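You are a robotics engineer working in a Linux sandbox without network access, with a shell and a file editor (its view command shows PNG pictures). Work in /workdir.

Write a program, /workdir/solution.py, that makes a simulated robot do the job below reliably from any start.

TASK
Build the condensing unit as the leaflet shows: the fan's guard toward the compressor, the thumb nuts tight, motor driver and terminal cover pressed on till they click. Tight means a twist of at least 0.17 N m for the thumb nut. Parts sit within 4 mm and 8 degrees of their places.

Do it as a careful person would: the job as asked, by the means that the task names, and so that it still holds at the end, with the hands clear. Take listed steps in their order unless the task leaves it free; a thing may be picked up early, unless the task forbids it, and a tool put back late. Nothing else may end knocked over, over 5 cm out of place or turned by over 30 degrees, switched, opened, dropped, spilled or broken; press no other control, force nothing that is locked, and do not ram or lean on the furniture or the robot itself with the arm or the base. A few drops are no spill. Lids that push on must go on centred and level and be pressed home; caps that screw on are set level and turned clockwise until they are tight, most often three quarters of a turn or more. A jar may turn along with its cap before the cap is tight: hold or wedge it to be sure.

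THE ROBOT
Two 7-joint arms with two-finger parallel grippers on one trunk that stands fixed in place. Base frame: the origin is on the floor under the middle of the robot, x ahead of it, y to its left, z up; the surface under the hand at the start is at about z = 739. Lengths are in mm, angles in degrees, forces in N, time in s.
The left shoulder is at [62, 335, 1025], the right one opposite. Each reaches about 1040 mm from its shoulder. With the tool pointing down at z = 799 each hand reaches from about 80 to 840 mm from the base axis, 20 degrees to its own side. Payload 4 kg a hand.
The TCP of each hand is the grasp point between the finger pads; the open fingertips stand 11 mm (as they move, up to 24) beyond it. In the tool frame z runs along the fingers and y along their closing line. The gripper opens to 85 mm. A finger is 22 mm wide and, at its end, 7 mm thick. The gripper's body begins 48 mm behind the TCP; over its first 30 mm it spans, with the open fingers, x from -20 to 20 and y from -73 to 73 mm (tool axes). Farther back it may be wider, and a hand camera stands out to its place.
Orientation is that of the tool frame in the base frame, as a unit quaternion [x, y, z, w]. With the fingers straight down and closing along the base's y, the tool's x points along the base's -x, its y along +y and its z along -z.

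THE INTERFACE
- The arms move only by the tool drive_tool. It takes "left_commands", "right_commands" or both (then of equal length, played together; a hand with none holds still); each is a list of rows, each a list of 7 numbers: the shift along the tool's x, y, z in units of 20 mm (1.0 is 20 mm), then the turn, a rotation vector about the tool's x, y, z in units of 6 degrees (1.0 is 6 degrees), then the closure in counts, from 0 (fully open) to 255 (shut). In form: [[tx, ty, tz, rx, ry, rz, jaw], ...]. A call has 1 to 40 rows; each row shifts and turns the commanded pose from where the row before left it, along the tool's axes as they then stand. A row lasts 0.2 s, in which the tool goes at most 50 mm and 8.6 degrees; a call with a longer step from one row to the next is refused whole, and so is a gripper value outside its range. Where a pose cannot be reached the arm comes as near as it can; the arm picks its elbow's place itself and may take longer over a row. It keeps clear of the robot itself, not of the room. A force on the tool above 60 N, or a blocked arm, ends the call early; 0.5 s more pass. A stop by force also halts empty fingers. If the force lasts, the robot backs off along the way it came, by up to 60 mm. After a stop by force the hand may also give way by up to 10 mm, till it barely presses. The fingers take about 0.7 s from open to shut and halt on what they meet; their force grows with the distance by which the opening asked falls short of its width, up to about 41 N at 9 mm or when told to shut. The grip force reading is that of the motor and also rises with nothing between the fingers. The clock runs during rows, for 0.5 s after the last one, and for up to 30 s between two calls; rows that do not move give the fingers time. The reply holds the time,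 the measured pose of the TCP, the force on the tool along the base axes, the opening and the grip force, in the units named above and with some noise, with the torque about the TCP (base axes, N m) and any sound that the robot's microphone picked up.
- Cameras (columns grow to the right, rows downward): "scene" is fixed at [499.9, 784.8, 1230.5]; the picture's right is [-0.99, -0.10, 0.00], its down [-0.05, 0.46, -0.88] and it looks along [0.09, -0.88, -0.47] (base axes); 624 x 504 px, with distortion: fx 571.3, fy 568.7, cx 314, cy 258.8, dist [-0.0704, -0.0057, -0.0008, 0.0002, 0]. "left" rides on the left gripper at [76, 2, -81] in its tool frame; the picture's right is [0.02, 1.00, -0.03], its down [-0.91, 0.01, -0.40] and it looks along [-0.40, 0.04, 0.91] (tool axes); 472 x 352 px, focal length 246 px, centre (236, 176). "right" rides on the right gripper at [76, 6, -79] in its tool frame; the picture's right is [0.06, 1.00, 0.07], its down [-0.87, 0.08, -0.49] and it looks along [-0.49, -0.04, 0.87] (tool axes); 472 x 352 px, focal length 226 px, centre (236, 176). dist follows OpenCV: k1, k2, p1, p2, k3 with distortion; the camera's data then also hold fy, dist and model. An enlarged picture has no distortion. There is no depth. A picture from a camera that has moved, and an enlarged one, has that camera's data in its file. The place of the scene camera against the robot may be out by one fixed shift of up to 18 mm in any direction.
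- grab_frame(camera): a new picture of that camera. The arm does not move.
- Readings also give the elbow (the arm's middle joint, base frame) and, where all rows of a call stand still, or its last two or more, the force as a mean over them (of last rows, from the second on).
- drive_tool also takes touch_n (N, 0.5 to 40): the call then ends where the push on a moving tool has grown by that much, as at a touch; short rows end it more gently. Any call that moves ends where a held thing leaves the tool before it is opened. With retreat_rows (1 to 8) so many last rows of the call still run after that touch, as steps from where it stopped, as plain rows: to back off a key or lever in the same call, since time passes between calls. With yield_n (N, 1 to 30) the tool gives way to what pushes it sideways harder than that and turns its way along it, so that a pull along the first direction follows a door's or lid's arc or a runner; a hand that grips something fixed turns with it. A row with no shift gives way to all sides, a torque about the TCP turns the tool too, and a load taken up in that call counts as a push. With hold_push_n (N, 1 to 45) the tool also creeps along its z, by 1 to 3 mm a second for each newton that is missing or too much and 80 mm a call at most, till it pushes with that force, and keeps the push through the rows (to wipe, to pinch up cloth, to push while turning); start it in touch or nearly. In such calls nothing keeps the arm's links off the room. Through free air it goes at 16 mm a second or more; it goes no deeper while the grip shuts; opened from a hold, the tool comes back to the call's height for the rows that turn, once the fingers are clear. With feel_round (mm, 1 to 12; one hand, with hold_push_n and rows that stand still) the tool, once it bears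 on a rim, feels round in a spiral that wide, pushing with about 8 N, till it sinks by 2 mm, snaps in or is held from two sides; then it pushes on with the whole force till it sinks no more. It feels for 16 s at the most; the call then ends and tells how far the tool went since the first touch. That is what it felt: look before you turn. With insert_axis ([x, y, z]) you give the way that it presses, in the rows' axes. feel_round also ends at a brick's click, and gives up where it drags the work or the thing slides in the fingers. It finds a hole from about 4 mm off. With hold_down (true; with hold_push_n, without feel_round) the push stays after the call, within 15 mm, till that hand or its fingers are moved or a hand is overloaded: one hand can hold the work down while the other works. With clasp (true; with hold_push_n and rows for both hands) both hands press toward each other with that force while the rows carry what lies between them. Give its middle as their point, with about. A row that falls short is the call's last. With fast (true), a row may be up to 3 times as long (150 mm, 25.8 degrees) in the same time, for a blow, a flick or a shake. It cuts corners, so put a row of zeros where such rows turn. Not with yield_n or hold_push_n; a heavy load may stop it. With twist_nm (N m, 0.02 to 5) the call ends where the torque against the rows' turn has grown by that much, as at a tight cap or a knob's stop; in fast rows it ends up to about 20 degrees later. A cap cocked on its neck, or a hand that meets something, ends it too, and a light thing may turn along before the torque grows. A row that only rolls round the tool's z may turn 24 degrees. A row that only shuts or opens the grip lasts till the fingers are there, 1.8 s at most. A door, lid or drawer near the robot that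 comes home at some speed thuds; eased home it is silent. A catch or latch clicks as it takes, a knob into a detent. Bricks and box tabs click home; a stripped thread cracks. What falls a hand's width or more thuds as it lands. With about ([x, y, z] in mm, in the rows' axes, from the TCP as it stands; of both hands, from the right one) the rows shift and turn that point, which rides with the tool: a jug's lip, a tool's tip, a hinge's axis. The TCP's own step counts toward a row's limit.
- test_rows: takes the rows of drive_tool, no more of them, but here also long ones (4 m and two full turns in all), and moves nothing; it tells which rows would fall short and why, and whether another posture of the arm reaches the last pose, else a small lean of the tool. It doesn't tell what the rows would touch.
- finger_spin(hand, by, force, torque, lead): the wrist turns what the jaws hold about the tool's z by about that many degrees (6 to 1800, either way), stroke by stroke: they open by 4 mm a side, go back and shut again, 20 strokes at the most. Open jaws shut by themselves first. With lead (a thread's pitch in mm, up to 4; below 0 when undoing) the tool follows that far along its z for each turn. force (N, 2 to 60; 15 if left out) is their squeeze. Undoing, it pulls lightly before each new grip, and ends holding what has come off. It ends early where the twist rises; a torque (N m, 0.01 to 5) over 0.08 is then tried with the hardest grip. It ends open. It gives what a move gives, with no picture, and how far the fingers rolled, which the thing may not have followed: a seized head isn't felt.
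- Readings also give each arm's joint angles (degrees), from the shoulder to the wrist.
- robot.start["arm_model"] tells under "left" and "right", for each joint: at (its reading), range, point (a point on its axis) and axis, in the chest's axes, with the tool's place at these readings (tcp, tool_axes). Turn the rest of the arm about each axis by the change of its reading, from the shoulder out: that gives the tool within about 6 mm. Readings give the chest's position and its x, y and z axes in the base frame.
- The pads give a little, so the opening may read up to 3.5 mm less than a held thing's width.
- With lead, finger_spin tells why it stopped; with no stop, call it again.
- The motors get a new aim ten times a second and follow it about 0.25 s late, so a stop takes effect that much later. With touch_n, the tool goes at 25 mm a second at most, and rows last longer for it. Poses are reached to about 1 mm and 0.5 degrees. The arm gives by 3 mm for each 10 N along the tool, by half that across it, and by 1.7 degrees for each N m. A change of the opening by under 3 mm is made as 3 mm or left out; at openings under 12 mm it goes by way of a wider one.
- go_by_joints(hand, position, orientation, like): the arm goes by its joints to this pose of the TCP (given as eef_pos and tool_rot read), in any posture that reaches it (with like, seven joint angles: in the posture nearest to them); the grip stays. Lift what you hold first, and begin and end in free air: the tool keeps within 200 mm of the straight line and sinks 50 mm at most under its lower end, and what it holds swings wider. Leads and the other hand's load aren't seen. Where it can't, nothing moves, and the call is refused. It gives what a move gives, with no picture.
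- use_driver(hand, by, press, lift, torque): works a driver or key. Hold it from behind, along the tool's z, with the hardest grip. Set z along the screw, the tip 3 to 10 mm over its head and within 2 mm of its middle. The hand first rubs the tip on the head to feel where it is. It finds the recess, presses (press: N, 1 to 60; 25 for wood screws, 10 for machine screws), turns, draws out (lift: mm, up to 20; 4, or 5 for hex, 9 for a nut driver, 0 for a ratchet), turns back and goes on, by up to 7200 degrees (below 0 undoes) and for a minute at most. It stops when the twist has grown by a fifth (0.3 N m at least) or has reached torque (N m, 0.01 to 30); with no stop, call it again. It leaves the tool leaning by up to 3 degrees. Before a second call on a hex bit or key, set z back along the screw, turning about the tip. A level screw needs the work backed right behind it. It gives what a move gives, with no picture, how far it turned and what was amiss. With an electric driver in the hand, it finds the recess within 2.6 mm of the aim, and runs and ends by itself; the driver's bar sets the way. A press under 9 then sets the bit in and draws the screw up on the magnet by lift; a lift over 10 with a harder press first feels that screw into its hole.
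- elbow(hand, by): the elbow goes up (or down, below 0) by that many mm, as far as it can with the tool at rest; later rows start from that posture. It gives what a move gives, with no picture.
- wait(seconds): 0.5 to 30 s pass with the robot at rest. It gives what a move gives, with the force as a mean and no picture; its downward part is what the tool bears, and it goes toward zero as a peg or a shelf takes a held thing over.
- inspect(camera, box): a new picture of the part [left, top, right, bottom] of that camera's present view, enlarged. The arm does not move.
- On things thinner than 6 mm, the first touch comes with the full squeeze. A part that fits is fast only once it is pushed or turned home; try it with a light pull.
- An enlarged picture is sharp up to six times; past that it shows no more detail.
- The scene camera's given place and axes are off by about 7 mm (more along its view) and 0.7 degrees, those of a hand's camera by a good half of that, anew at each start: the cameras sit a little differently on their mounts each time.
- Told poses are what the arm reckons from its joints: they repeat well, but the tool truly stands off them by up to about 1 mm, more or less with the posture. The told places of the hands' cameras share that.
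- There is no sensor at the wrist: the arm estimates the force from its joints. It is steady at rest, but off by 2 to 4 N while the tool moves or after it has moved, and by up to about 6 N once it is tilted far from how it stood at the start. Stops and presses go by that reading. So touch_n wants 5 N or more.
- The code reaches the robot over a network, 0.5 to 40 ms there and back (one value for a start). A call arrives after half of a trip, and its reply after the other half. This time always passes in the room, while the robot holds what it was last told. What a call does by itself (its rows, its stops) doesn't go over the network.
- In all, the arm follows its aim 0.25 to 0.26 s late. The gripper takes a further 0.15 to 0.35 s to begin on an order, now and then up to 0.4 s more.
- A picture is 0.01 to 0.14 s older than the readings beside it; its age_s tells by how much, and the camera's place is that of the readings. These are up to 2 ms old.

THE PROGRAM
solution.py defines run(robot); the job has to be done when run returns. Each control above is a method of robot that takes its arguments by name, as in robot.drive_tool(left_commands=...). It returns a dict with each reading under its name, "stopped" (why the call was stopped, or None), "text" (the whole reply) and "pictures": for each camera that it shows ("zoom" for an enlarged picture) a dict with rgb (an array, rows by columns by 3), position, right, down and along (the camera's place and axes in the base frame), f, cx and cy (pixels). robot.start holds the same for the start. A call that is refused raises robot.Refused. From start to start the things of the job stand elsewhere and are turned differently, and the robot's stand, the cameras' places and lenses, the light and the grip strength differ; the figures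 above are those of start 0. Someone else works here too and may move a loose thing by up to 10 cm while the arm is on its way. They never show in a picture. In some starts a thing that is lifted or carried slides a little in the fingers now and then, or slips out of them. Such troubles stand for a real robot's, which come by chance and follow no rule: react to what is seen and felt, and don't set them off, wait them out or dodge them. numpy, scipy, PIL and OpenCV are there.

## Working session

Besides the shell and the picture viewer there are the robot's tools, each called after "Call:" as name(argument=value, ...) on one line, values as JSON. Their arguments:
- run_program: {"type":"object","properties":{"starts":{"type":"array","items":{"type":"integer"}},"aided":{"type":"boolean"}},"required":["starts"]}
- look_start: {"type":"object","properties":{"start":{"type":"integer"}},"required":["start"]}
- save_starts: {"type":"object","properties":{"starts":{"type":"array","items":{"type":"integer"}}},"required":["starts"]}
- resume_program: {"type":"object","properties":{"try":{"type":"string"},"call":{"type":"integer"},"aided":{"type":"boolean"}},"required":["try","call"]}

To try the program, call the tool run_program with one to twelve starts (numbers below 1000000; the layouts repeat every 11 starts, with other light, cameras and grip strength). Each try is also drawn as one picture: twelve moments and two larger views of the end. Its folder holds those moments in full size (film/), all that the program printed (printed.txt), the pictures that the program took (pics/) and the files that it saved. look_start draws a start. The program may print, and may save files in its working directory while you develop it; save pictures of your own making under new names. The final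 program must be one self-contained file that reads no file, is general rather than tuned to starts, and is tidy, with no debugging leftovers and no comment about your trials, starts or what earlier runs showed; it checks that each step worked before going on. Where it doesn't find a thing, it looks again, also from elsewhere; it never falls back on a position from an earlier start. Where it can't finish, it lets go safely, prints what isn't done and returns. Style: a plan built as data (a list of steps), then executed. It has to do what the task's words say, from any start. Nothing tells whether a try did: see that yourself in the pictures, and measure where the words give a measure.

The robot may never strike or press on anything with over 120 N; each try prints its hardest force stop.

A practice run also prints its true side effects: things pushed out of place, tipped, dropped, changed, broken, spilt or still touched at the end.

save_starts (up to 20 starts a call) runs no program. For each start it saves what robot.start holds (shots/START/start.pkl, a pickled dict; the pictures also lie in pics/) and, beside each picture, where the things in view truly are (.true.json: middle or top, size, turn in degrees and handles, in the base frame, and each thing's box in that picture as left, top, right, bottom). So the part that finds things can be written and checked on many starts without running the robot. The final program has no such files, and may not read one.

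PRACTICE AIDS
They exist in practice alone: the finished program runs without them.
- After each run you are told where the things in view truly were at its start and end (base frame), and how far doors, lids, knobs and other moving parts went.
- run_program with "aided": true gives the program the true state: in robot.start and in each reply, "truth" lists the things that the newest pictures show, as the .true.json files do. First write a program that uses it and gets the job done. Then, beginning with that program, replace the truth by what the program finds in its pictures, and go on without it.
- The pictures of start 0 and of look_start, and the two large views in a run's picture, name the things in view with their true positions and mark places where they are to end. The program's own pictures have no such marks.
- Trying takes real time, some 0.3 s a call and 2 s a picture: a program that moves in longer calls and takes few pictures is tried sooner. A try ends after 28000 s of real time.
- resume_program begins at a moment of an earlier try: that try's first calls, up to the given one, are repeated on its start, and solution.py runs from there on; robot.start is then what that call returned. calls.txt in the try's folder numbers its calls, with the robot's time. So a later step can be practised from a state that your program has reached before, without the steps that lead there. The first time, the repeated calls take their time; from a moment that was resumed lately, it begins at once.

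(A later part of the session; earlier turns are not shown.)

```bash
cd /workdir && cat src/37_colour.py src/40_arm.py
```

```text
# ---------------------------------------------------------------- searching by colour

TINTS = {"black": 0, "white": 1, "grey": 1, "red": 2, "blue": 3, "yellow": 4, "copper": 4, "wood": 5}


def ramp(values, low, high):
    return np.clip((values - low) / (high - low), 0, 1)


def covered(view, solids, colours=tuple(TINTS)):
    """The pixels that lie on or beside the solids' faces of these colours."""
    mask = np.zeros(view.rgb.shape[:2], np.uint8)
    for mesh, frame in solids:
        for quad in view.project(carry(frame, mesh.quads[np.isin(mesh.colours, colours)])):
            cv2.fillConvexPoly(mask, np.rint(quad).astype(np.int32), 1)
    return cv2.dilate(mask, np.ones((5, 5), np.uint8)) > 0


def tints(view, level):
    """How well each pixel fits each of the TINTS, judged against the wood of the bench; last, whether it counts."""
    rgb = cv2.GaussianBlur(view.rgb, (0, 0), 0.6)
    hue, saturation, value = cv2.split(cv2.cvtColor(rgb / 255, cv2.COLOR_RGB2HSV))
    free = ~covered(view, view.covers)
    wood = free & (hue < 75) & (saturation > 0.2) & (value > 0.35)
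    light, depth = (np.median(x[wood]) for x in (value, saturation)) if wood.mean() > 0.02 else (0.8, 0.4)
    black = ramp(value / light, 0.7, 0.5) * ramp(saturation * value / (depth * light), 0.5, 0.3)
    white = ramp(saturation / depth, 0.7, 0.45) * ramp(value / light, 0.5, 0.8)
    red = ramp(np.abs(wrap(hue)), 22, 14) * ramp(saturation, 0.5, 0.65) * (1 - black)
    blue = ramp(np.abs(hue - 225), 45, 30) * ramp(saturation, 0.15, 0.35)
    window = int(60 * view.f / (view.eye[2] - level)) | 1
    ratios = np.log((rgb + 20) / (cv2.medianBlur(view.rgb.astype(np.uint8), min(window, 99)) + 20.0))
    odd = ramp(np.maximum(np.ptp(ratios, axis=2), ratios.mean(2)), 0.1, 0.25) * (1 - np.maximum(black, blue))
    wood = ramp(saturation / depth, 0.35, 0.6) * (1 - np.max([black, red, blue], 0))
    return (np.dstack([black, white, red, blue, odd, wood * (1 - 0.4 * odd), free]) * free[..., None]).astype("f4")


class ColourMap:
    """The colours that several views show in layers over the bench, without the things that are known."""
    CELL, LAYER, RIM = 5.0, 10.0, 48

    def __init__(self, views, level, low, high):
        self.views, self.level, self.low = views, level, np.asarray(low, float)
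        self.x, self.y = np.meshgrid(*(np.arange(a, b, self.CELL) for a, b in zip(low, high)), indexing="ij")
        self.maps = [tints(view, level) for view in views]
        self.layers = {}

    def blank(self, solids):
        """Lets the solids' own colours count as bare bench."""
        for view, maps in zip(self.views, self.maps):
            known = covered(view, solids)
            maps[known, TINTS["yellow"]] *= 1 - maps[known, TINTS["white"]]
            for colour, tint in TINTS.items():
                maps[covered(view, solids, [colour]), tint] = 0
            maps[known, 5] = 0.8 * (maps[known, 6] - maps[known, :5].max(1))
        self.layers = {}

    def layer(self, k):
        """Each tint as a mean over the views; wood, which shows that a place is empty, as their most."""
        if k not in self.layers:
            points = np.dstack([self.x, self.y, np.full_like(self.x, self.level + k * self.LAYER)])
            sums, wood = 0, 0
            for view, maps in zip(self.views, self.maps):
                seen = cv2.remap(maps, view.project(points).astype("f4"), None, cv2.INTER_LINEAR)
                sums = sums + seen * unit(view.eye - points)[..., 2:].astype("f4") ** 3
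                wood = np.maximum(wood, seen[..., 5])
            shares = np.dstack([sums[..., :5] / (sums[..., 6:] + 0.02), wood]).transpose(2, 0, 1)
            self.layers[k] = np.pad(shares, [(0, 0), (self.RIM, self.RIM), (self.RIM, self.RIM)])
        return self.layers[k]

    def mean(self, tint, points):
        """For each cell, the mean of a tint over points that are given from that cell."""
        rows, columns = self.x.shape
        cells = np.rint(points / (self.CELL, self.CELL, self.LAYER)).astype(int) + (self.RIM, self.RIM, 0)
        return sum(self.layer(k)[tint, i:i + rows, j:j + columns] for i, j, k in cells) / len(cells)

    @staticmethod
    def probes(mesh, stance):
        """What a part shows from above, as (tint, points, weight); last the wood round it."""
        points, faces = mesh.scatter(1500)
        eyes = carry(inv(stance), [(0, 0, 500), (250, 0, 500), (-250, 0, 500), (0, 250, 500), (0, -250, 500)])
        weights = sum(np.maximum(mesh.normals[faces] @ unit(eye), 0) * ~mesh.hides(eye, points) for eye in eyes)
        points, colours = carry(stance, points), np.array([TINTS[name] for name in mesh.colours[faces]])
        probes, steps = [], (np.arange(24) + 0.5) / 24
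        for tint in set(colours[weights > 0]):
            shares = np.cumsum(weights * (colours == tint)) / weights.sum()
            probes.append((tint, points[np.searchsorted(shares, steps * shares[-1])], shares[-1] ** 0.7))
        wider = (points[:, None, :2] + lathe([(9, 0)], "", sides=8)[0][0, :, :2]).reshape(-1, 2)
        hull = cv2.convexHull(wider.astype("f4"))[:, 0]
        hull = np.r_[hull, hull[:1]]
        along = np.r_[0, np.cumsum(np.linalg.norm(np.diff(hull, axis=0), axis=1))]
        rim = [np.interp(steps * along[-1], along, column) for column in hull.T]
        return probes + [(TINTS["wood"], np.c_[rim[0], rim[1], np.full(24, points[:, 2].mean())], 1.5)]

    def candidates(self, kind, stance, count, hints=()):
        """The frames in which a part's colours fit best, as (score, frame); places near the hints are favoured."""
        probes = self.probes(kind.mesh, stance)
        radius = np.linalg.norm(probes[-1][1][:, :2], axis=1).max()
        yaws = np.arange(0, kind.period_in(stance) or 1, np.clip(900 // radius, 6, 30))
        scores = np.ones((len(yaws), *self.x.shape), "f4")
        for (score, yaw), (tint, points, weight) in itertools.product(zip(scores, yaws), probes):
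            score *= (0.1 + 0.9 * self.mean(tint, carry(pose(yaw=yaw), points))) ** np.float32(weight)
        best, found = scores.max(0), []
        for x, y, _ in hints:
            best[np.hypot(self.x - x, self.y - y) > 180] *= 0.4
        for _ in range(count):
            i, j = np.unravel_index(best.argmax(), best.shape)
            at = (self.x[i, j], self.y[i, j], self.level)
            found.append((best[i, j], pose(at, yaws[scores[:, i, j].argmax()]) @ stance))
            cv2.circle(best, (int(j), int(i)), int(max(radius / 3, 20) / self.CELL), 0, -1)
        return found


# ---------------------------------------------------------------- an arm

EASY_MOMENT = 33.8      # N m that a shoulder lifts briskly, the arm's own weight included


def pointing(at, bearing, tilt=0.0, lean=0.0):
    """The tool pointing down with its camera toward the bearing; tilt swings the fingers that way too."""
    return pose(at, bearing, roll=lean) @ pose(pitch=-tilt, roll=180)


def backed(tool, by):
    return tool @ pose((0, 0, -by))


class Arm:
    """One arm with its gripper and its camera."""

    def __init__(self, robot, name):
        self.robot, self.name = robot, name
        self.side = 1 if name == "left" else -1
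        model = robot.start["arm_model"][name]
        joints = np.array([*model["point"], model["tcp"]])
        self.shoulder = np.r_[joints[0, :2], joints[1, 2]] + robot.start["chest position"]
        self.upper, self.fore, self.hand = (norm(joints[k + 2] - joints[k]) for k in (1, 3, 5))
        self.longest = self.upper + self.fore - 9
        self.home = pointing(self.shoulder + (330, 130 * self.side, 0), 20 * self.side)
        self.opening = WIDE
        self.load, self.hold = None, np.eye(4)
        self.clicked = False
        self.note(robot.start)
        picture = self.robot.grab_frame(camera=name)["pictures"][name]
        self.lens = View(picture)
        self.mount = inv(self.tool) @ self.lens.frame
        self.correction = np.eye(4)
        self.views = []

    def note(self, reply):
        self.reply = reply
        self.tool = pose(reply[self.name + "_eef_pos"])
        self.tool[:3, :3] = Rotation.from_quat(reply[self.name + "_tool_rot"]).as_matrix()
        self.gap = reply[self.name + "_finger_gap"]
        self.force = np.array(reply[self.name + "_ft_force"])
        self.torque = np.array(reply[self.name + "_wrist_torque"])
        self.clicked |= bool(re.search("heard.*(snap|click)", reply["text"]))
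        if self.load:
            self.load.frame = self.tool @ self.hold
        return reply

    @property
    def grips(self):
        return self.reply[self.name + "_finger_force"] > 4 and self.gap > self.opening + 1

    @property
    def wound(self):
        """Whether the joints have strayed far from the posture with the elbow up."""
        return np.abs(self.reply[self.name + "_joint angles"] - self.posture(self.tool)).max() > 35

    def take(self, thing):
        """From now on the thing rides with the tool."""
        self.load, self.hold = thing, inv(self.tool) @ thing.frame

    def vantage(self, place, height=300.0):
        """A tool frame from which the camera looks down on a place, past the fingers."""
        way = (place - self.shoulder) * (1, 1, 0)
        out = np.clip(norm(way) - 0.4 * height, 450, 800)
        at = self.shoulder * (1, 1, 0) + out * unit(way) + (place[2] + height) * UP
        return pointing(at, heading(way), 38)

    def wrist(self, tools):
        return tools[..., :3, 3] - self.hand * tools[..., :3, 2] - self.shoulder

    def posture(self, tools):
        """The joint angles that give these tool frames with the elbow up."""
        tools = np.reshape(tools, (-1, 4, 4))
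        wrist = self.wrist(tools)
        span = np.linalg.norm(wrist, axis=1)
        bend = np.arccos(np.clip((span ** 2 - self.upper ** 2 - self.fore ** 2) / (2 * self.upper * self.fore), -1, 1))
        turn = np.arctan2(wrist[:, 1], wrist[:, 0])
        dip = np.arccos(wrist[:, 2] / span) - np.arctan2(np.sin(bend), self.upper / self.fore + np.cos(bend))
        m = Rotation.from_euler("ZY", np.c_[turn, dip + bend]).inv().as_matrix() @ tools[:, :3, :3]
        angles = np.c_[-turn, dip, 0 * dip, bend, np.arctan2(m[:, 1, 2], m[:, 0, 2]),
                       np.arccos(np.clip(m[:, 2, 2], -1, 1)), np.arctan2(-m[:, 2, 1], m[:, 2, 0])]
        return np.degrees(angles) * self.side ** np.arange(1, 8)

    def strain(self, tools, weight=0.0):
        """How awkward each tool frame is with a load of that weight (N): 0 if easy, infinite if out of reach."""
        tools = np.reshape(tools, (-1, 4, 4))
        _, dip, _, bend, swivel, wrist, roll = np.abs(self.posture(tools)).T
        out = np.linalg.norm(tools[:, :2, 3] - self.shoulder[:2], axis=1) / 1000
        moment = 16.4 * np.sin(np.radians(dip)) + 6.1 * np.sin(np.radians(dip + bend)) + (11.9 + weight) * out
        strain = np.maximum([(36 - bend) / 6, (25 - wrist) / 6, 3 * (moment - EASY_MOMENT)], 0).sum(0)
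        able = (bend > 18) & (bend < 140) & (wrist > 10) & (wrist < 114) & (roll < 160) & (swivel < 120)
        return np.where(able, strain + (roll / 110) ** 2, np.inf)

    def within_reach(self, tool):
        """The tool frame, drawn toward the shoulder if it is too far out."""
        wrist = self.wrist(tool)
        excess = max(norm(wrist[:2]) - np.sqrt(self.longest ** 2 - wrist[2] ** 2) + 1, 0)
        return pose(-excess * unit(wrist * (1, 1, 0))) @ tool

    def swing(self, start, goal):
        """Tool frames from start to goal; the wrist goes straight and rolls the way that its range allows."""
        ends = [self.wrist(start), self.wrist(goal)]
        bearings = [heading(tool[:3, 0]) for tool in (start, goal)]
        first, last = (heading(end) + wrap(bearing - heading(end)) for end, bearing in zip(ends, bearings))
        tilts = [untwist(inv(pointing(tool[:3, 3], bearing)) @ tool) for tool, bearing in zip((start, goal), bearings)]
        for righting in (0, 4):     # the hand rights itself on the way if the wrist would pass through straight
            angle = abs(last - first) + norm(tilts[1] - tilts[0]) + righting * norm(tilts[0] + tilts[1]) / 4
            tools = []
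            for t in np.linspace(0, 1, int(norm(ends[1] - ends[0]) / 25 + angle / 8) + 2):
                tilt = (tilts[0] + t * (tilts[1] - tilts[0])) * (1 - righting * t * (1 - t))
                tool = pointing((0, 0, 0), first + t * (last - first)) @ twist(tilt)
                tool[:3, 3] = self.shoulder + ends[0] + t * (ends[1] - ends[0]) + self.hand * tool[:3, 2]
                tool[2, 3] = start[2, 3] + t * (goal[2, 3] - start[2, 3])
                tools.append(tool)
            if np.abs(self.posture(tools)[:, 4]).max() < 125:
                break
        return np.array(tools)

    def row(self, step=np.zeros(6)):
        return [float(x) for x in (*step[:3] / 20, *step[3:] / 6, np.clip(3 * (WIDE - self.opening), 0, 255))]

    def drive(self, rows, **options):
        for first in range(0, len(rows), 40):
            self.note(self.robot.drive_tool(**{self.name + "_commands": rows[first:first + 40]}, **options))
            if self.reply["stopped"]:
                return False
        return True

    def move(self, *tools, pace=40.0, rest=0, **options):
        """Goes through the tool frames at `pace` mm a row; tells whether it got through without a stop."""
        rows, here = [], self.tool
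        for tool in tools:
            whole, start = untwist(inv(here) @ tool), here
            count = int(max(norm(whole[:3]) / pace, norm(whole[3:]) / min(8.3, pace))) + 1
            for k in range(count):
                there = start @ twist(whole * (k + 1) / count)
                rows.append(self.row(untwist(inv(here) @ there)))
                here = there
        return self.drive(rows + [self.row()] * rest, **options)

    def rest(self, rows=2):
        self.drive([self.row()] * rows)

    def set_opening(self, opening):
        self.opening = float(np.clip(opening, 0, WIDE))
        self.rest(2)

    def unwind(self):
        """Goes home by the joints, which leaves the elbow up and the wrist in the middle of its range."""
        self.note(self.robot.go_by_joints(
            hand=self.name, position=self.home[:3, 3].tolist(), like=self.posture(self.home)[0].tolist(),
            orientation=Rotation.from_matrix(self.home[:3, :3]).as_quat().tolist()))

    def look(self, points=None, margin=8.0):
        """A view enlarged round the points, or the camera's whole view."""
        self.lens.frame = self.tool @ self.mount @ self.correction
        size = self.lens.size
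        middle = half = size / 2
        if points is not None:
            pixels = self.lens.project(points)
            border = margin * self.lens.f / self.lens.depth(points).mean()
            low, high = np.clip([pixels.min(0) - border, pixels.max(0) + border], 0, size)
            half = half * max(((high - low) / size).max(), 1 / 6)
            middle = np.clip((low + high) / 2, half, size - half)
        box = np.rint([*middle - half, *middle + half]).astype(int).tolist()
        picture = self.robot.inspect(camera=self.name, box=box)["pictures"]["zoom"]
        View.last = round(self.gap)  # DEV
        return View(picture, self.correction, [(fingers_mesh(round(self.gap)), self.tool)])

    def look_at_pads(self):
        """Views of the two finger pads, in the tool's frame."""
        corners = np.array(list(itertools.product((-11, 11), (self.gap / 2, self.gap / 2 + 7), (-27, 12))))
        views = [self.look(carry(self.tool, corners * (1, side, 1)), 10) for side in (-1, 1)]
        for view in views:
            view.frame = inv(self.tool) @ view.frame
            view.covers = [(fingers_mesh(round(self.gap), pads=False), np.eye(4))]
        return views

    def correct(self, change):
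        """Moves the camera on the hand, in the views that are kept too."""
        self.correction = self.correction @ change
        for view in self.views:
            view.frame = view.frame @ change

    def calibrate(self, views):
        """Finds how the camera really sits on the hand, from where it sees the finger pads."""
        pads, camera = pads_mesh(self.gap), self.mount
        best = 0.6, np.eye(4)
        for shift in itertools.product((0, -5, 5), repeat=3):
            seen = camera @ pose(shift) @ inv(camera)
            seen = fit(pads, seen, views, [], (6, 6, 6, 0.3, 0.3, 0.3, 0), (4, 3, 2, 1.5, 1), camera)
            seen = fit(pads, seen, views, [], (3, 3, 3, 2, 2, 2, 0), (1, 0.5, 0.3, 0.2, 0.1), camera)
            best = max(best, (support(pads, seen, views, []), seen), key=itemgetter(0))
            if best[0] > 0.88:
                break
        self.correct(inv(camera) @ inv(best[1]) @ camera)
        dev("calibration", self.name, best[0], untwist(self.correction))  # DEV
        snap("pads", views[:2], [(pads, best[1])])  # DEV
```

```bash
cd /workdir && cat src/50_bench.py src/55_search.py src/60_grips.py
```

```text
# ---------------------------------------------------------------- what stands on the bench

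PROOF = 0.55    # the share of a thing's edges that has to show


@dataclass(eq=False)
class Thing:
    kind: Kind
    frame: np.ndarray           # with the scale
    seat: object = None         # where it sits in the unit
    fast: bool = False          # clicked home or screwed tight
    source: np.ndarray = None   # its frame when it was last picked up

    @property
    def at(self):
        return self.frame[:3, 3]

    @property
    def middle(self):
        return carry(self.frame, self.kind.mesh.middle)

    @property
    def points(self):
        return carry(self.frame, self.kind.points)

    @property
    def corners(self):
        return carry(self.frame, self.kind.mesh.corners)


class Bench:
    """Where everything is, and how the arms get about among it."""

    def __init__(self, robot):
        self.arms = [Arm(robot, name) for name in ("left", "right")]
        self.level, self.scale = 739.0, None
        self.things = []
        self.ground = []    # places where things have stood

    def add(self, kind, frame):
        self.things.append(Thing(kind, frame))
        self.ground.append(self.things[-1].middle[:2])
        return self.things[-1]

    def all(self, kind):
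        return [thing for thing in self.things if thing.kind is kind]

    def first(self, kind):
        if not self.all(kind):
            raise Trouble(f"the {kind.name} was not found")
        return self.all(kind)[0]

    def solids(self, *but):
        return [(thing.kind.mesh, thing.frame) for thing in self.things if thing not in but]

    def obstacles(self, *but):
        return np.concatenate([[(0, 0, self.level)]] + [thing.points for thing in self.things if thing not in but])

    def free_spots(self, thing, stance):
        """Places on the bench with room for a thing in that stance and for the fingers, the handiest first."""
        pan = self.first(PAN)
        hull = cv2.convexHull(np.array([*self.ground, *pan.corners[:, :2] * 0.8 + pan.at[:2] * 0.2], np.float32))
        spots = np.array([(x, y, self.level) for x in range(300, 1000, 20) for y in range(-1000, 1000, 20)
                          if cv2.pointPolygonTest(hull, (x, y), True) > 15])
        radius = np.linalg.norm(carry(stance, thing.kind.points)[:, :2], axis=1).max()
        room = cKDTree(self.obstacles(thing)[:, :2]).query(spots[:, :2])[0] - radius
        near, onward, *out = (np.linalg.norm((spots - place)[:, :2], axis=1)
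                              for place in (thing.middle, pan.at, *[arm.shoulder for arm in self.arms]))
        costs = near + onward / 2 + 3 * np.maximum(np.min(out, 0) - 600, 0) + 5 * np.maximum(60 - room, 0)
        chosen = []
        for k in np.argsort(costs):
            if room[k] > 25 and all(norm(spots[k] - spot) > 50 for spot in chosen):
                chosen.append(spots[k])
        return chosen

    def shift(self, thing, frame):
        """Notes a thing's new frame; the pan takes along what is built on it."""
        change = frame @ inv(thing.frame)
        for other in self.things:
            if other is thing or (other.seat and thing.kind is PAN):
                other.frame = change @ other.frame

    def skyline(self, arm):
        """A function that tells how high a tool frame has to be for the hand and its load to clear everything."""
        def cells(points):
            return tuple(np.clip(points[:, :2] // 10 + 150, 0, 299).astype(int).T)

        def height(tool):
            placed = carry(tool, body)
            return tool[2, 3] + (tops[cells(placed)] - placed[:, 2]).max() + (20 if arm.load else 45)

        obstacles, tops = self.obstacles(arm.load), np.full((300, 300), self.level)
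        np.maximum.at(tops, cells(obstacles), obstacles[:, 2])
        tops = cv2.dilate(tops, cv2.getStructuringElement(cv2.MORPH_ELLIPSE, (7, 7)))
        body = hand_points(round(max(arm.gap, arm.opening)))
        if arm.load:
            body = np.r_[body, carry(arm.hold, arm.load.kind.points)]
        return height

    def route(self, arm, goal):
        """Tool frames up, and then across and down to the goal. A load is carried no higher than it has to be."""
        def at(tool, z):
            return arm.within_reach(raised(tool, z - tool[2, 3]))

        height, ends = self.skyline(arm), (arm.tool, goal)
        across = arm.swing(*ends)
        needs = np.array([max(tool[2, 3], height(tool), height(at(tool, height(tool)))) for tool in across])
        apart = np.abs(np.subtract.outer(*[np.arange(len(across))] * 2))
        heights = (needs - (25 if arm.load else 6) * np.maximum(apart - 1, 0)).max(1)
        up, down = ([at(tool, z) for z in np.linspace(tool[2, 3], top, 4)] for tool, top in zip(ends, heights[[0, -1]]))
        return up[1:], [*map(at, across[1:], heights[1:]), *down[2:0:-1], goal]

    def travel(self, arm, goal):
        for other in self.arms:
            if other is not arm and not other.load:
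                self.park(other)
        self.follow(arm, goal)

    def park(self, arm):
        if norm(arm.tool[:3, 3] - arm.home[:3, 3]) > 20:
            self.follow(arm, arm.home)
            if arm.wound:
                arm.unwind()

    def follow(self, arm, goal):
        up, onward = self.route(arm, goal)
        for tools in [up, onward] if arm.load and arm.load.kind.weight else [up + onward]:
            through = arm.move(*tools, pace=30 if arm.load else 45, rest=2)
            if through and norm(arm.tool[:3, 3] - tools[-1][:3, 3]) > 4:
                dev("short", untwist(inv(tools[-1]) @ arm.tool))  # DEV
                through = arm.move(tools[-1], rest=2) and arm.tool[2, 3] > tools[-1][2, 3] - 10
            if not through:
                raise Trouble(f"the {arm.name} arm was stopped on its way")

    def nearer_arm(self, place):
        return min(self.arms, key=lambda arm: norm(arm.shoulder - place))

    def overlook(self, place, height=300.0, slack=130.0, aside=(0, 0)):
        """Brings the nearer arm's camera over a place or beside it, unless it is there already; gives that arm."""
        arm = self.nearer_arm(place)
        goal, arm.opening = arm.vantage(np.r_[place[:2] + aside, self.level], height), WIDE
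        if norm(untwist(inv(arm.tool) @ goal) * (1, 1, 1, 4, 4, 4)) > slack:
            self.travel(arm, goal)
        return arm

    def sight(self, arm, thing, radius=7.0, turn=2.0):
        """Measures a resting thing near where it was; tells whether it is there."""
        views, others = [arm.look(thing.corners, radius + 2)], self.solids(thing)
        share, frame = locate(thing.kind, [thing.frame], views, others, radius, turn)
        dev("sight", thing.kind.name, frame[:3, 3], heading(frame[:, 0]), "moved", untwist(inv(rigid(thing.frame)) @ rigid(frame)), "support", share)  # DEV
        snap(thing.kind.name, views, [(thing.kind.mesh, frame)], others, thing.frame)  # DEV
        if share > PROOF:
            self.shift(thing, frame)
        return share > PROOF

    def sight_load(self, arm):
        """Measures how a thing lies in the fingers, in which it may have slid; tells whether it is there."""
        thing = arm.load
        mesh, others = thing.kind.mesh, self.solids(thing)
        views = [arm.look(thing.corners, 5)]
        pivot = arm.tool @ pose((0, 0, fingertip(arm.gap) - 8))
        frame = fit(mesh, thing.frame, views, others, (2, 0.5, 0.15, 0.5, 1.5, 1.5, 0), pivot=pivot)
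        share = support(mesh, frame, views, others)
        slides = [raised(thing.frame, -drop) for drop in np.arange(0, 5 if share > 0.75 else 25, 1.5)]
        slid = roam(mesh, slides, views, others, (3, 0.4, 2, 4, 3, 2), 6 if share > 0.75 else 40, pivot)
        dev("in hand", thing.kind.name, untwist(inv(pivot) @ frame @ inv(thing.frame) @ pivot), "support", share, "slid" if slid[0] > share + 0.06 else "", untwist(inv(pivot) @ slid[1] @ inv(thing.frame) @ pivot), slid[0])  # DEV
        if slid[0] > share + 0.06:
            share, frame = slid
        snap("held " + thing.kind.name, views, [(mesh, frame)], others, thing.frame)  # DEV
        if share > PROOF:
            thing.frame = frame
            arm.take(thing)
        return share > PROOF


# ---------------------------------------------------------------- finding things

STOCK = {PAN: 1, COMPRESSOR: 1, DRIVER: 1, RECEIVER: 1, FAN: 1, CONDENSER: 1, LIQUID_PIPE: 1, DISCHARGE_PIPE: 1,
         MOUNT: 3, COVER: 1, NUT: 3}
SMALL = (MOUNT, COVER, NUT)
BOARDED = (RECEIVER, CONDENSER, LIQUID_PIPE, DISCHARGE_PIPE)
POCKET = pose((0, 0, 6))
AREA = (230, -1030), (1100, 1030)


def lacking(bench, kind):
    return STOCK[kind] - len(bench.all(kind))


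def survey(bench, bearings, out, calibrate=False):
    """Both arms look over the bench from high up."""
    for arm in bench.arms:
        arm.views, pads = [], []
        for bearing in np.multiply(bearings, arm.side):
            bench.travel(arm, pointing(arm.shoulder + carry(pose(yaw=bearing), (out, 0, 70)), bearing, 38))
            arm.views.append(arm.look())
            pads += arm.look_at_pads() if calibrate else []
        if calibrate:
            arm.calibrate(pads)


def colour_map(bench):
    return ColourMap([view for arm in bench.arms for view in arm.views], bench.level, *AREA)


def find_pan(bench):
    """Looks for the pan while its size isn't known; tells whether it was found."""
    for _, frame in colour_map(bench).candidates(PAN, np.eye(4), 6):
        views = [bench.overlook(frame[:3, 3]).look(carry(frame, PAN.mesh.corners), 45)]
        frames = [sized(turned(frame, flip + yaw), scale)
                  for flip in (0, 180) for yaw in np.linspace(-12, 12, 11) for scale in (0.92, 0.96, 1, 1.04, 1.08)]
        frames = [fit(PAN.mesh, frame, views, [], (5, 5, 0, 0, 0, 3, 3), (5, 3, 2, 1, 0.6))
                  for _, frame in seek(PAN.mesh, frames, views, [], 45, 5)[:6]]
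        share, frame = best_of(PAN.mesh, frames, views, [])
        dev("pan", share, frame[:3, 3], scale_of(frame)); snap("pan", views, [(PAN.mesh, frame)])  # DEV
        if share > 0.5:
            bench.add(PAN, frame)
            return True
    return False


def triangulate(views, frame):
    """From a far and a near view of the pan: its frame, and the turn that would set the camera right."""
    frames = [fit(PAN.mesh, seek(PAN.mesh, [frame], [view], [], 8, 2)[0][1], [view], [], (5, 5, 9, 1, 1, 3, 0),
                  (3, 2, 1, 0.6, 0.4, 0.3)) for view in views]
    far, near = (carry(inv(rigid(seen)), view.eye)[2] for view, seen in zip(views, frames))
    drop = views[0].eye[2] - views[1].eye[2]
    ratio = drop / (far - near)
    places = [view.eye + ratio * (seen[:3, 3] - view.eye) for view, seen in zip(views, frames)]
    normal = unit(frames[0][:3, 2]) + unit(frames[1][:3, 2]) + 2 * unit(drop * UP + places[1] - places[0])
    return sized(pose(places[1], heading(frames[1][:, 0])), ratio * scale_of(frame)), np.cross(unit(normal), UP)


def gauge(bench):
    """Measures the size of the parts and the height of the bench, and levels both cameras by the pan."""
    pan, frames = bench.first(PAN), []
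    for arm in sorted(bench.arms, key=lambda arm: norm(arm.shoulder - pan.at)):
        bench.travel(arm, arm.vantage(pan.at))
        arm.views.append(arm.look(pan.corners, 10))
        if not arm.move(arm.vantage(pan.at, 140), rest=2):
            raise Trouble("something is in the way over the pan")
        arm.views.append(arm.look(pan.corners, 10))
        _, turn = triangulate(arm.views[-2:], pan.frame)
        camera, pivot = arm.views[-1].frame, pose(arm.tool[:3, 3])
        arm.correct(inv(camera) @ pivot @ twist([0, 0, 0, *np.degrees(turn)]) @ inv(pivot) @ camera)
        frames.append(triangulate(arm.views[-2:], pan.frame)[0])
        dev("gauge", arm.name, np.degrees(turn), frames[-1][:3, 3], 100 * scale_of(frames[-1]))  # DEV
        arm.move(arm.vantage(pan.at))
    mean = np.mean(frames, axis=0)
    bench.level, bench.scale = mean[2, 3], scale_of(mean)
    pan.frame = sized(pose(mean[:3, 3], heading(mean[:, 0])), bench.scale)


def ring_contrast(view, frame, others):
    """How clearly the bright rings of the guard show on the side of the fan that its x points to."""
    radii, angles = np.meshgrid((12, 21, 30, 39), np.radians(np.r_[-60:60:4, 120:240:4]))
    inner, ring, outer = (carry(frame, np.c_[np.full(r.size, 13.5), (r * np.cos(angles)).ravel(),
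                                             46 + (r * np.sin(angles)).ravel()]) for r in (radii - 3, radii, radii + 3))
    shown = view.shows(ring, [(FAN.mesh, frame), *others])
    ratio = (view.brightness(ring) + 20) / (np.maximum(view.brightness(inner), view.brightness(outer)) + 20)
    return (ratio[shown] > 1.15).sum() / (shown.sum() + 20)


def find_guard(bench, fan):
    """Looks at both sides of the fan and turns its frame so that x points to the guard."""
    frames = [fan.frame, fan.frame @ pose(yaw=180)]
    views = [bench.overlook(fan.at + 150 * frame[:3, 0], 240, 40).look(fan.corners) for frame in frames]
    contrasts = [ring_contrast(view, frame, bench.solids(fan)) for view, frame in zip(views, frames)]
    dev("guard", np.array(contrasts)); snap("guard", views, [(FAN.mesh, fan.frame)], bench.solids(fan))  # DEV
    fan.frame = frames[np.argmax(contrasts)]


def find_board(bench, condenser):
    """The board that the condenser stands in."""
    frame = condenser.frame @ inv(POCKET)
    views = [bench.overlook(condenser.at).look(carry(frame, BOARD.mesh.corners), 15)]
    share, frame = locate(BOARD, [frame], views, bench.solids(), 16, 2)
    dev("board", share)  # DEV
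    if share > 0.4:
        bench.add(BOARD, frame)


def confirm(bench, kind, frame):
    """Takes a closer look where a part may be, and notes what is there; tells whether it noted something."""
    views = [bench.overlook(frame[:3, 3]).look(carry(frame, kind.mesh.corners), 20)]
    frames = [turned(frame, yaw) for yaw in {PAN: (0, 180), COMPRESSOR: (0, 120, 240)}.get(kind, [0])]
    share, frame, kind = max(((*locate(rival, frames, views, bench.solids(), 20, 18), rival)
                              for rival in (SMALL if kind in SMALL else [kind])), key=lambda found: found[0])
    dev("confirm", kind.name, frame[:3, 3], heading(frame[:, 0]), share); snap("find " + kind.name, views, [(kind.mesh, frame)], bench.solids(), frames[0])  # DEV
    if share < 0.62 or not lacking(bench, kind):
        return False
    thing = bench.add(kind, frame)
    if kind is FAN:
        find_guard(bench, thing)
    if kind is CONDENSER and not bench.all(BOARD):
        find_board(bench, thing)
    return True


def search(bench):
    """Looks for all that is lacking, where the arms' views show its colours."""
    colours = colour_map(bench)
    for kind in STOCK:
        if lacking(bench, kind):
            colours.blank(bench.solids(*bench.all(BOARD)))
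            stance = sized(np.eye(4), bench.scale) @ (POCKET if kind in BOARDED else np.eye(4))
            hints = [thing.at for thing in bench.things if {kind, thing.kind} <= {BOARD, *BOARDED} and not thing.built]
            for _, frame in colours.candidates(kind, stance, 4 + 2 * lacking(bench, kind), hints):
                if lacking(bench, kind) and all(norm(frame[:3, 3] - thing.at) > 18 for thing in bench.things):
                    confirm(bench, kind, frame)


def prepare(bench):
    """Finds the pan, the measures and the parts."""
    for arm in bench.arms:
        arm.unwind()
    survey(bench, (45, 10, -25), 500, calibrate=True)
    if not find_pan(bench):
        survey(bench, (60, 30, 0, -30), 640)
        find_pan(bench)
    gauge(bench)
    search(bench)


def take_stock(bench, place):
    """Checks the things round a place, and looks for what is lacking: first there, then all over the bench."""
    for thing in sorted(bench.things, key=lambda thing: thing.at[1]):
        if not thing.built and norm(thing.at - place) < 250 and not bench.sight(bench.overlook(thing.at), thing):
            bench.things.remove(thing)
    for arm in bench.arms:
        arm.views = []
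    for offset in ((-80, -110, 0), (80, 0, 0), (-80, 110, 0)):
        arm = bench.overlook(place * (1, 1, 0) + bench.level * UP + offset, slack=40)
        arm.views.append(arm.look())
    search(bench)
    if any(lacking(bench, kind) for kind in STOCK):
        survey(bench, (55, 30, 5, -25), 600)
        search(bench)


# ---------------------------------------------------------------- choosing a grip

@dataclass
class Grip:
    cost: float
    arm: Arm
    handle: Handle
    take: np.ndarray    # the tool's frame on the thing
    turn: np.ndarray    # how the thing will be turned against the frame that it is brought to


def grip_on(handle, scale, bearing, tilt, lean=0.0):
    """The tool's frame on a part that stands at the origin."""
    slant = np.radians(abs(wrap(tilt, 90)))
    beyond = (handle.depth * scale - 6.1 * np.sin(slant) - 4.9 * (1 - np.cos(slant))) / np.cos(slant)
    tool = pointing(np.multiply(handle.at, scale), bearing, tilt, lean)
    return backed(tool, fingertip(handle.width * scale) - min(beyond, 22))


@lru_cache(maxsize=None)
def holds_on(kind, number, scale):
    """All the tool frames on one of a part's handles in which only the pads touch the part."""
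    handle = kind.handles[number]
    holds = [grip_on(handle, scale, *way) for way in itertools.product(handle.bearings, range(0, 360, 6), handle.leans)]
    return np.array([hold for hold in holds if hand_clearance(hold, handle.width * scale + 8, kind.points * scale) > 1])


def lookout(tool, rise):
    """Where the hand waits and looks before it goes down to the tool frame."""
    return backed(raised(tool, rise), 45)


class Access:
    """How well an arm gets at a thing in some frame, with each hold and each turn that leaves it looking the same."""

    def __init__(self, bench, arm, thing, frame, holds, gap, rise):
        kind, self.gap, self.rise = thing.kind, gap, rise
        bottom, points = kind.bottom(frame), bench.obstacles(thing)
        near = np.linalg.norm(points[:, :2] - frame[:2, 3], axis=1) < 400
        self.points = points[near & (points[:, 2] > min(bottom + 1.5, bench.level + 40))]
        self.tools = rigid(frame) @ kind.turns @ holds[:, None]
        tools, body = self.tools.reshape(-1, 4, 4), hand_points(round(gap))
        heights = tools[:, 2, :3] @ body.T + tools[:, 2, 3:] - min(bottom, bench.level + 16)
        clear = (heights > np.where(body[:, 2] > -30, 1, 8)).all(1) & (tools[:, 2, 2] < -0.25)
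        tools, weight = tools[clear], kind.weight * bench.scale ** 3
        costs = np.full(len(clear), np.inf)
        costs[clear] = np.maximum(arm.strain(tools, weight), arm.strain(raised(tools, rise), weight))
        costs[clear] += 3.6 * np.arccos(np.minimum(-tools[:, 2, 2], 1)) + 2.5 * np.abs(tools[:, 2, 1])
        self.costs = costs.reshape(len(holds), -1)

    def best_turn(self, hold):
        """For one of the holds: the least cost, now with the things round it, and the number of that turn."""
        best = np.inf, 0
        for turn in np.argsort(self.costs[hold]):
            cost, tool = self.costs[hold, turn], self.tools[hold, turn]
            if cost >= best[0]:
                break
            room = min(hand_clearance(stage, self.gap, self.points)
                       for stage in (tool, backed(tool, 25), raised(tool, self.rise), lookout(tool, self.rise)))
            if room > 1.5:
                best = min(best, (cost + (max(14 - room, 0) / 4) ** 2, turn))
        return best


def choose_grip(bench, thing, start, end, entry, handles=(0,), arms=None):
    """The arm and the grip that suit best to take a thing from one frame to another, or None."""
    kind, best = thing.kind, None
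    for number, arm in itertools.product(handles, arms or bench.arms):
        handle, holds = kind.handles[number], holds_on(kind, number, bench.scale)
        here = Access(bench, arm, thing, start, holds, min(handle.width * bench.scale + 16, WIDE), 25)
        there = Access(bench, arm, thing, end, holds, handle.width * bench.scale + 8, entry + 10)
        bounds = here.costs.min(1) + there.costs.min(1) + number
        for hold in np.argsort(bounds):
            limit = best.cost if best else np.inf
            if bounds[hold] >= limit:
                break
            (taking, first), (putting, second) = here.best_turn(hold), there.best_turn(hold)
            if taking + putting + number < limit:
                first, second = kind.turns[[first, second]]
                best = Grip(taking + putting + number, arm, handle, first @ holds[hold], second @ inv(first))
                best.note = (arm.name, number, *[round(180 - tilt_of(t)) * (1 if t[2, 0] > -.01 else -1) for t in (start @ best.take, end @ second @ holds[hold])], round(float((rigid(end) @ second @ holds[hold])[2, 1]), 1), round(float(taking), 1), round(float(putting), 1))  # DEV
    return best
```

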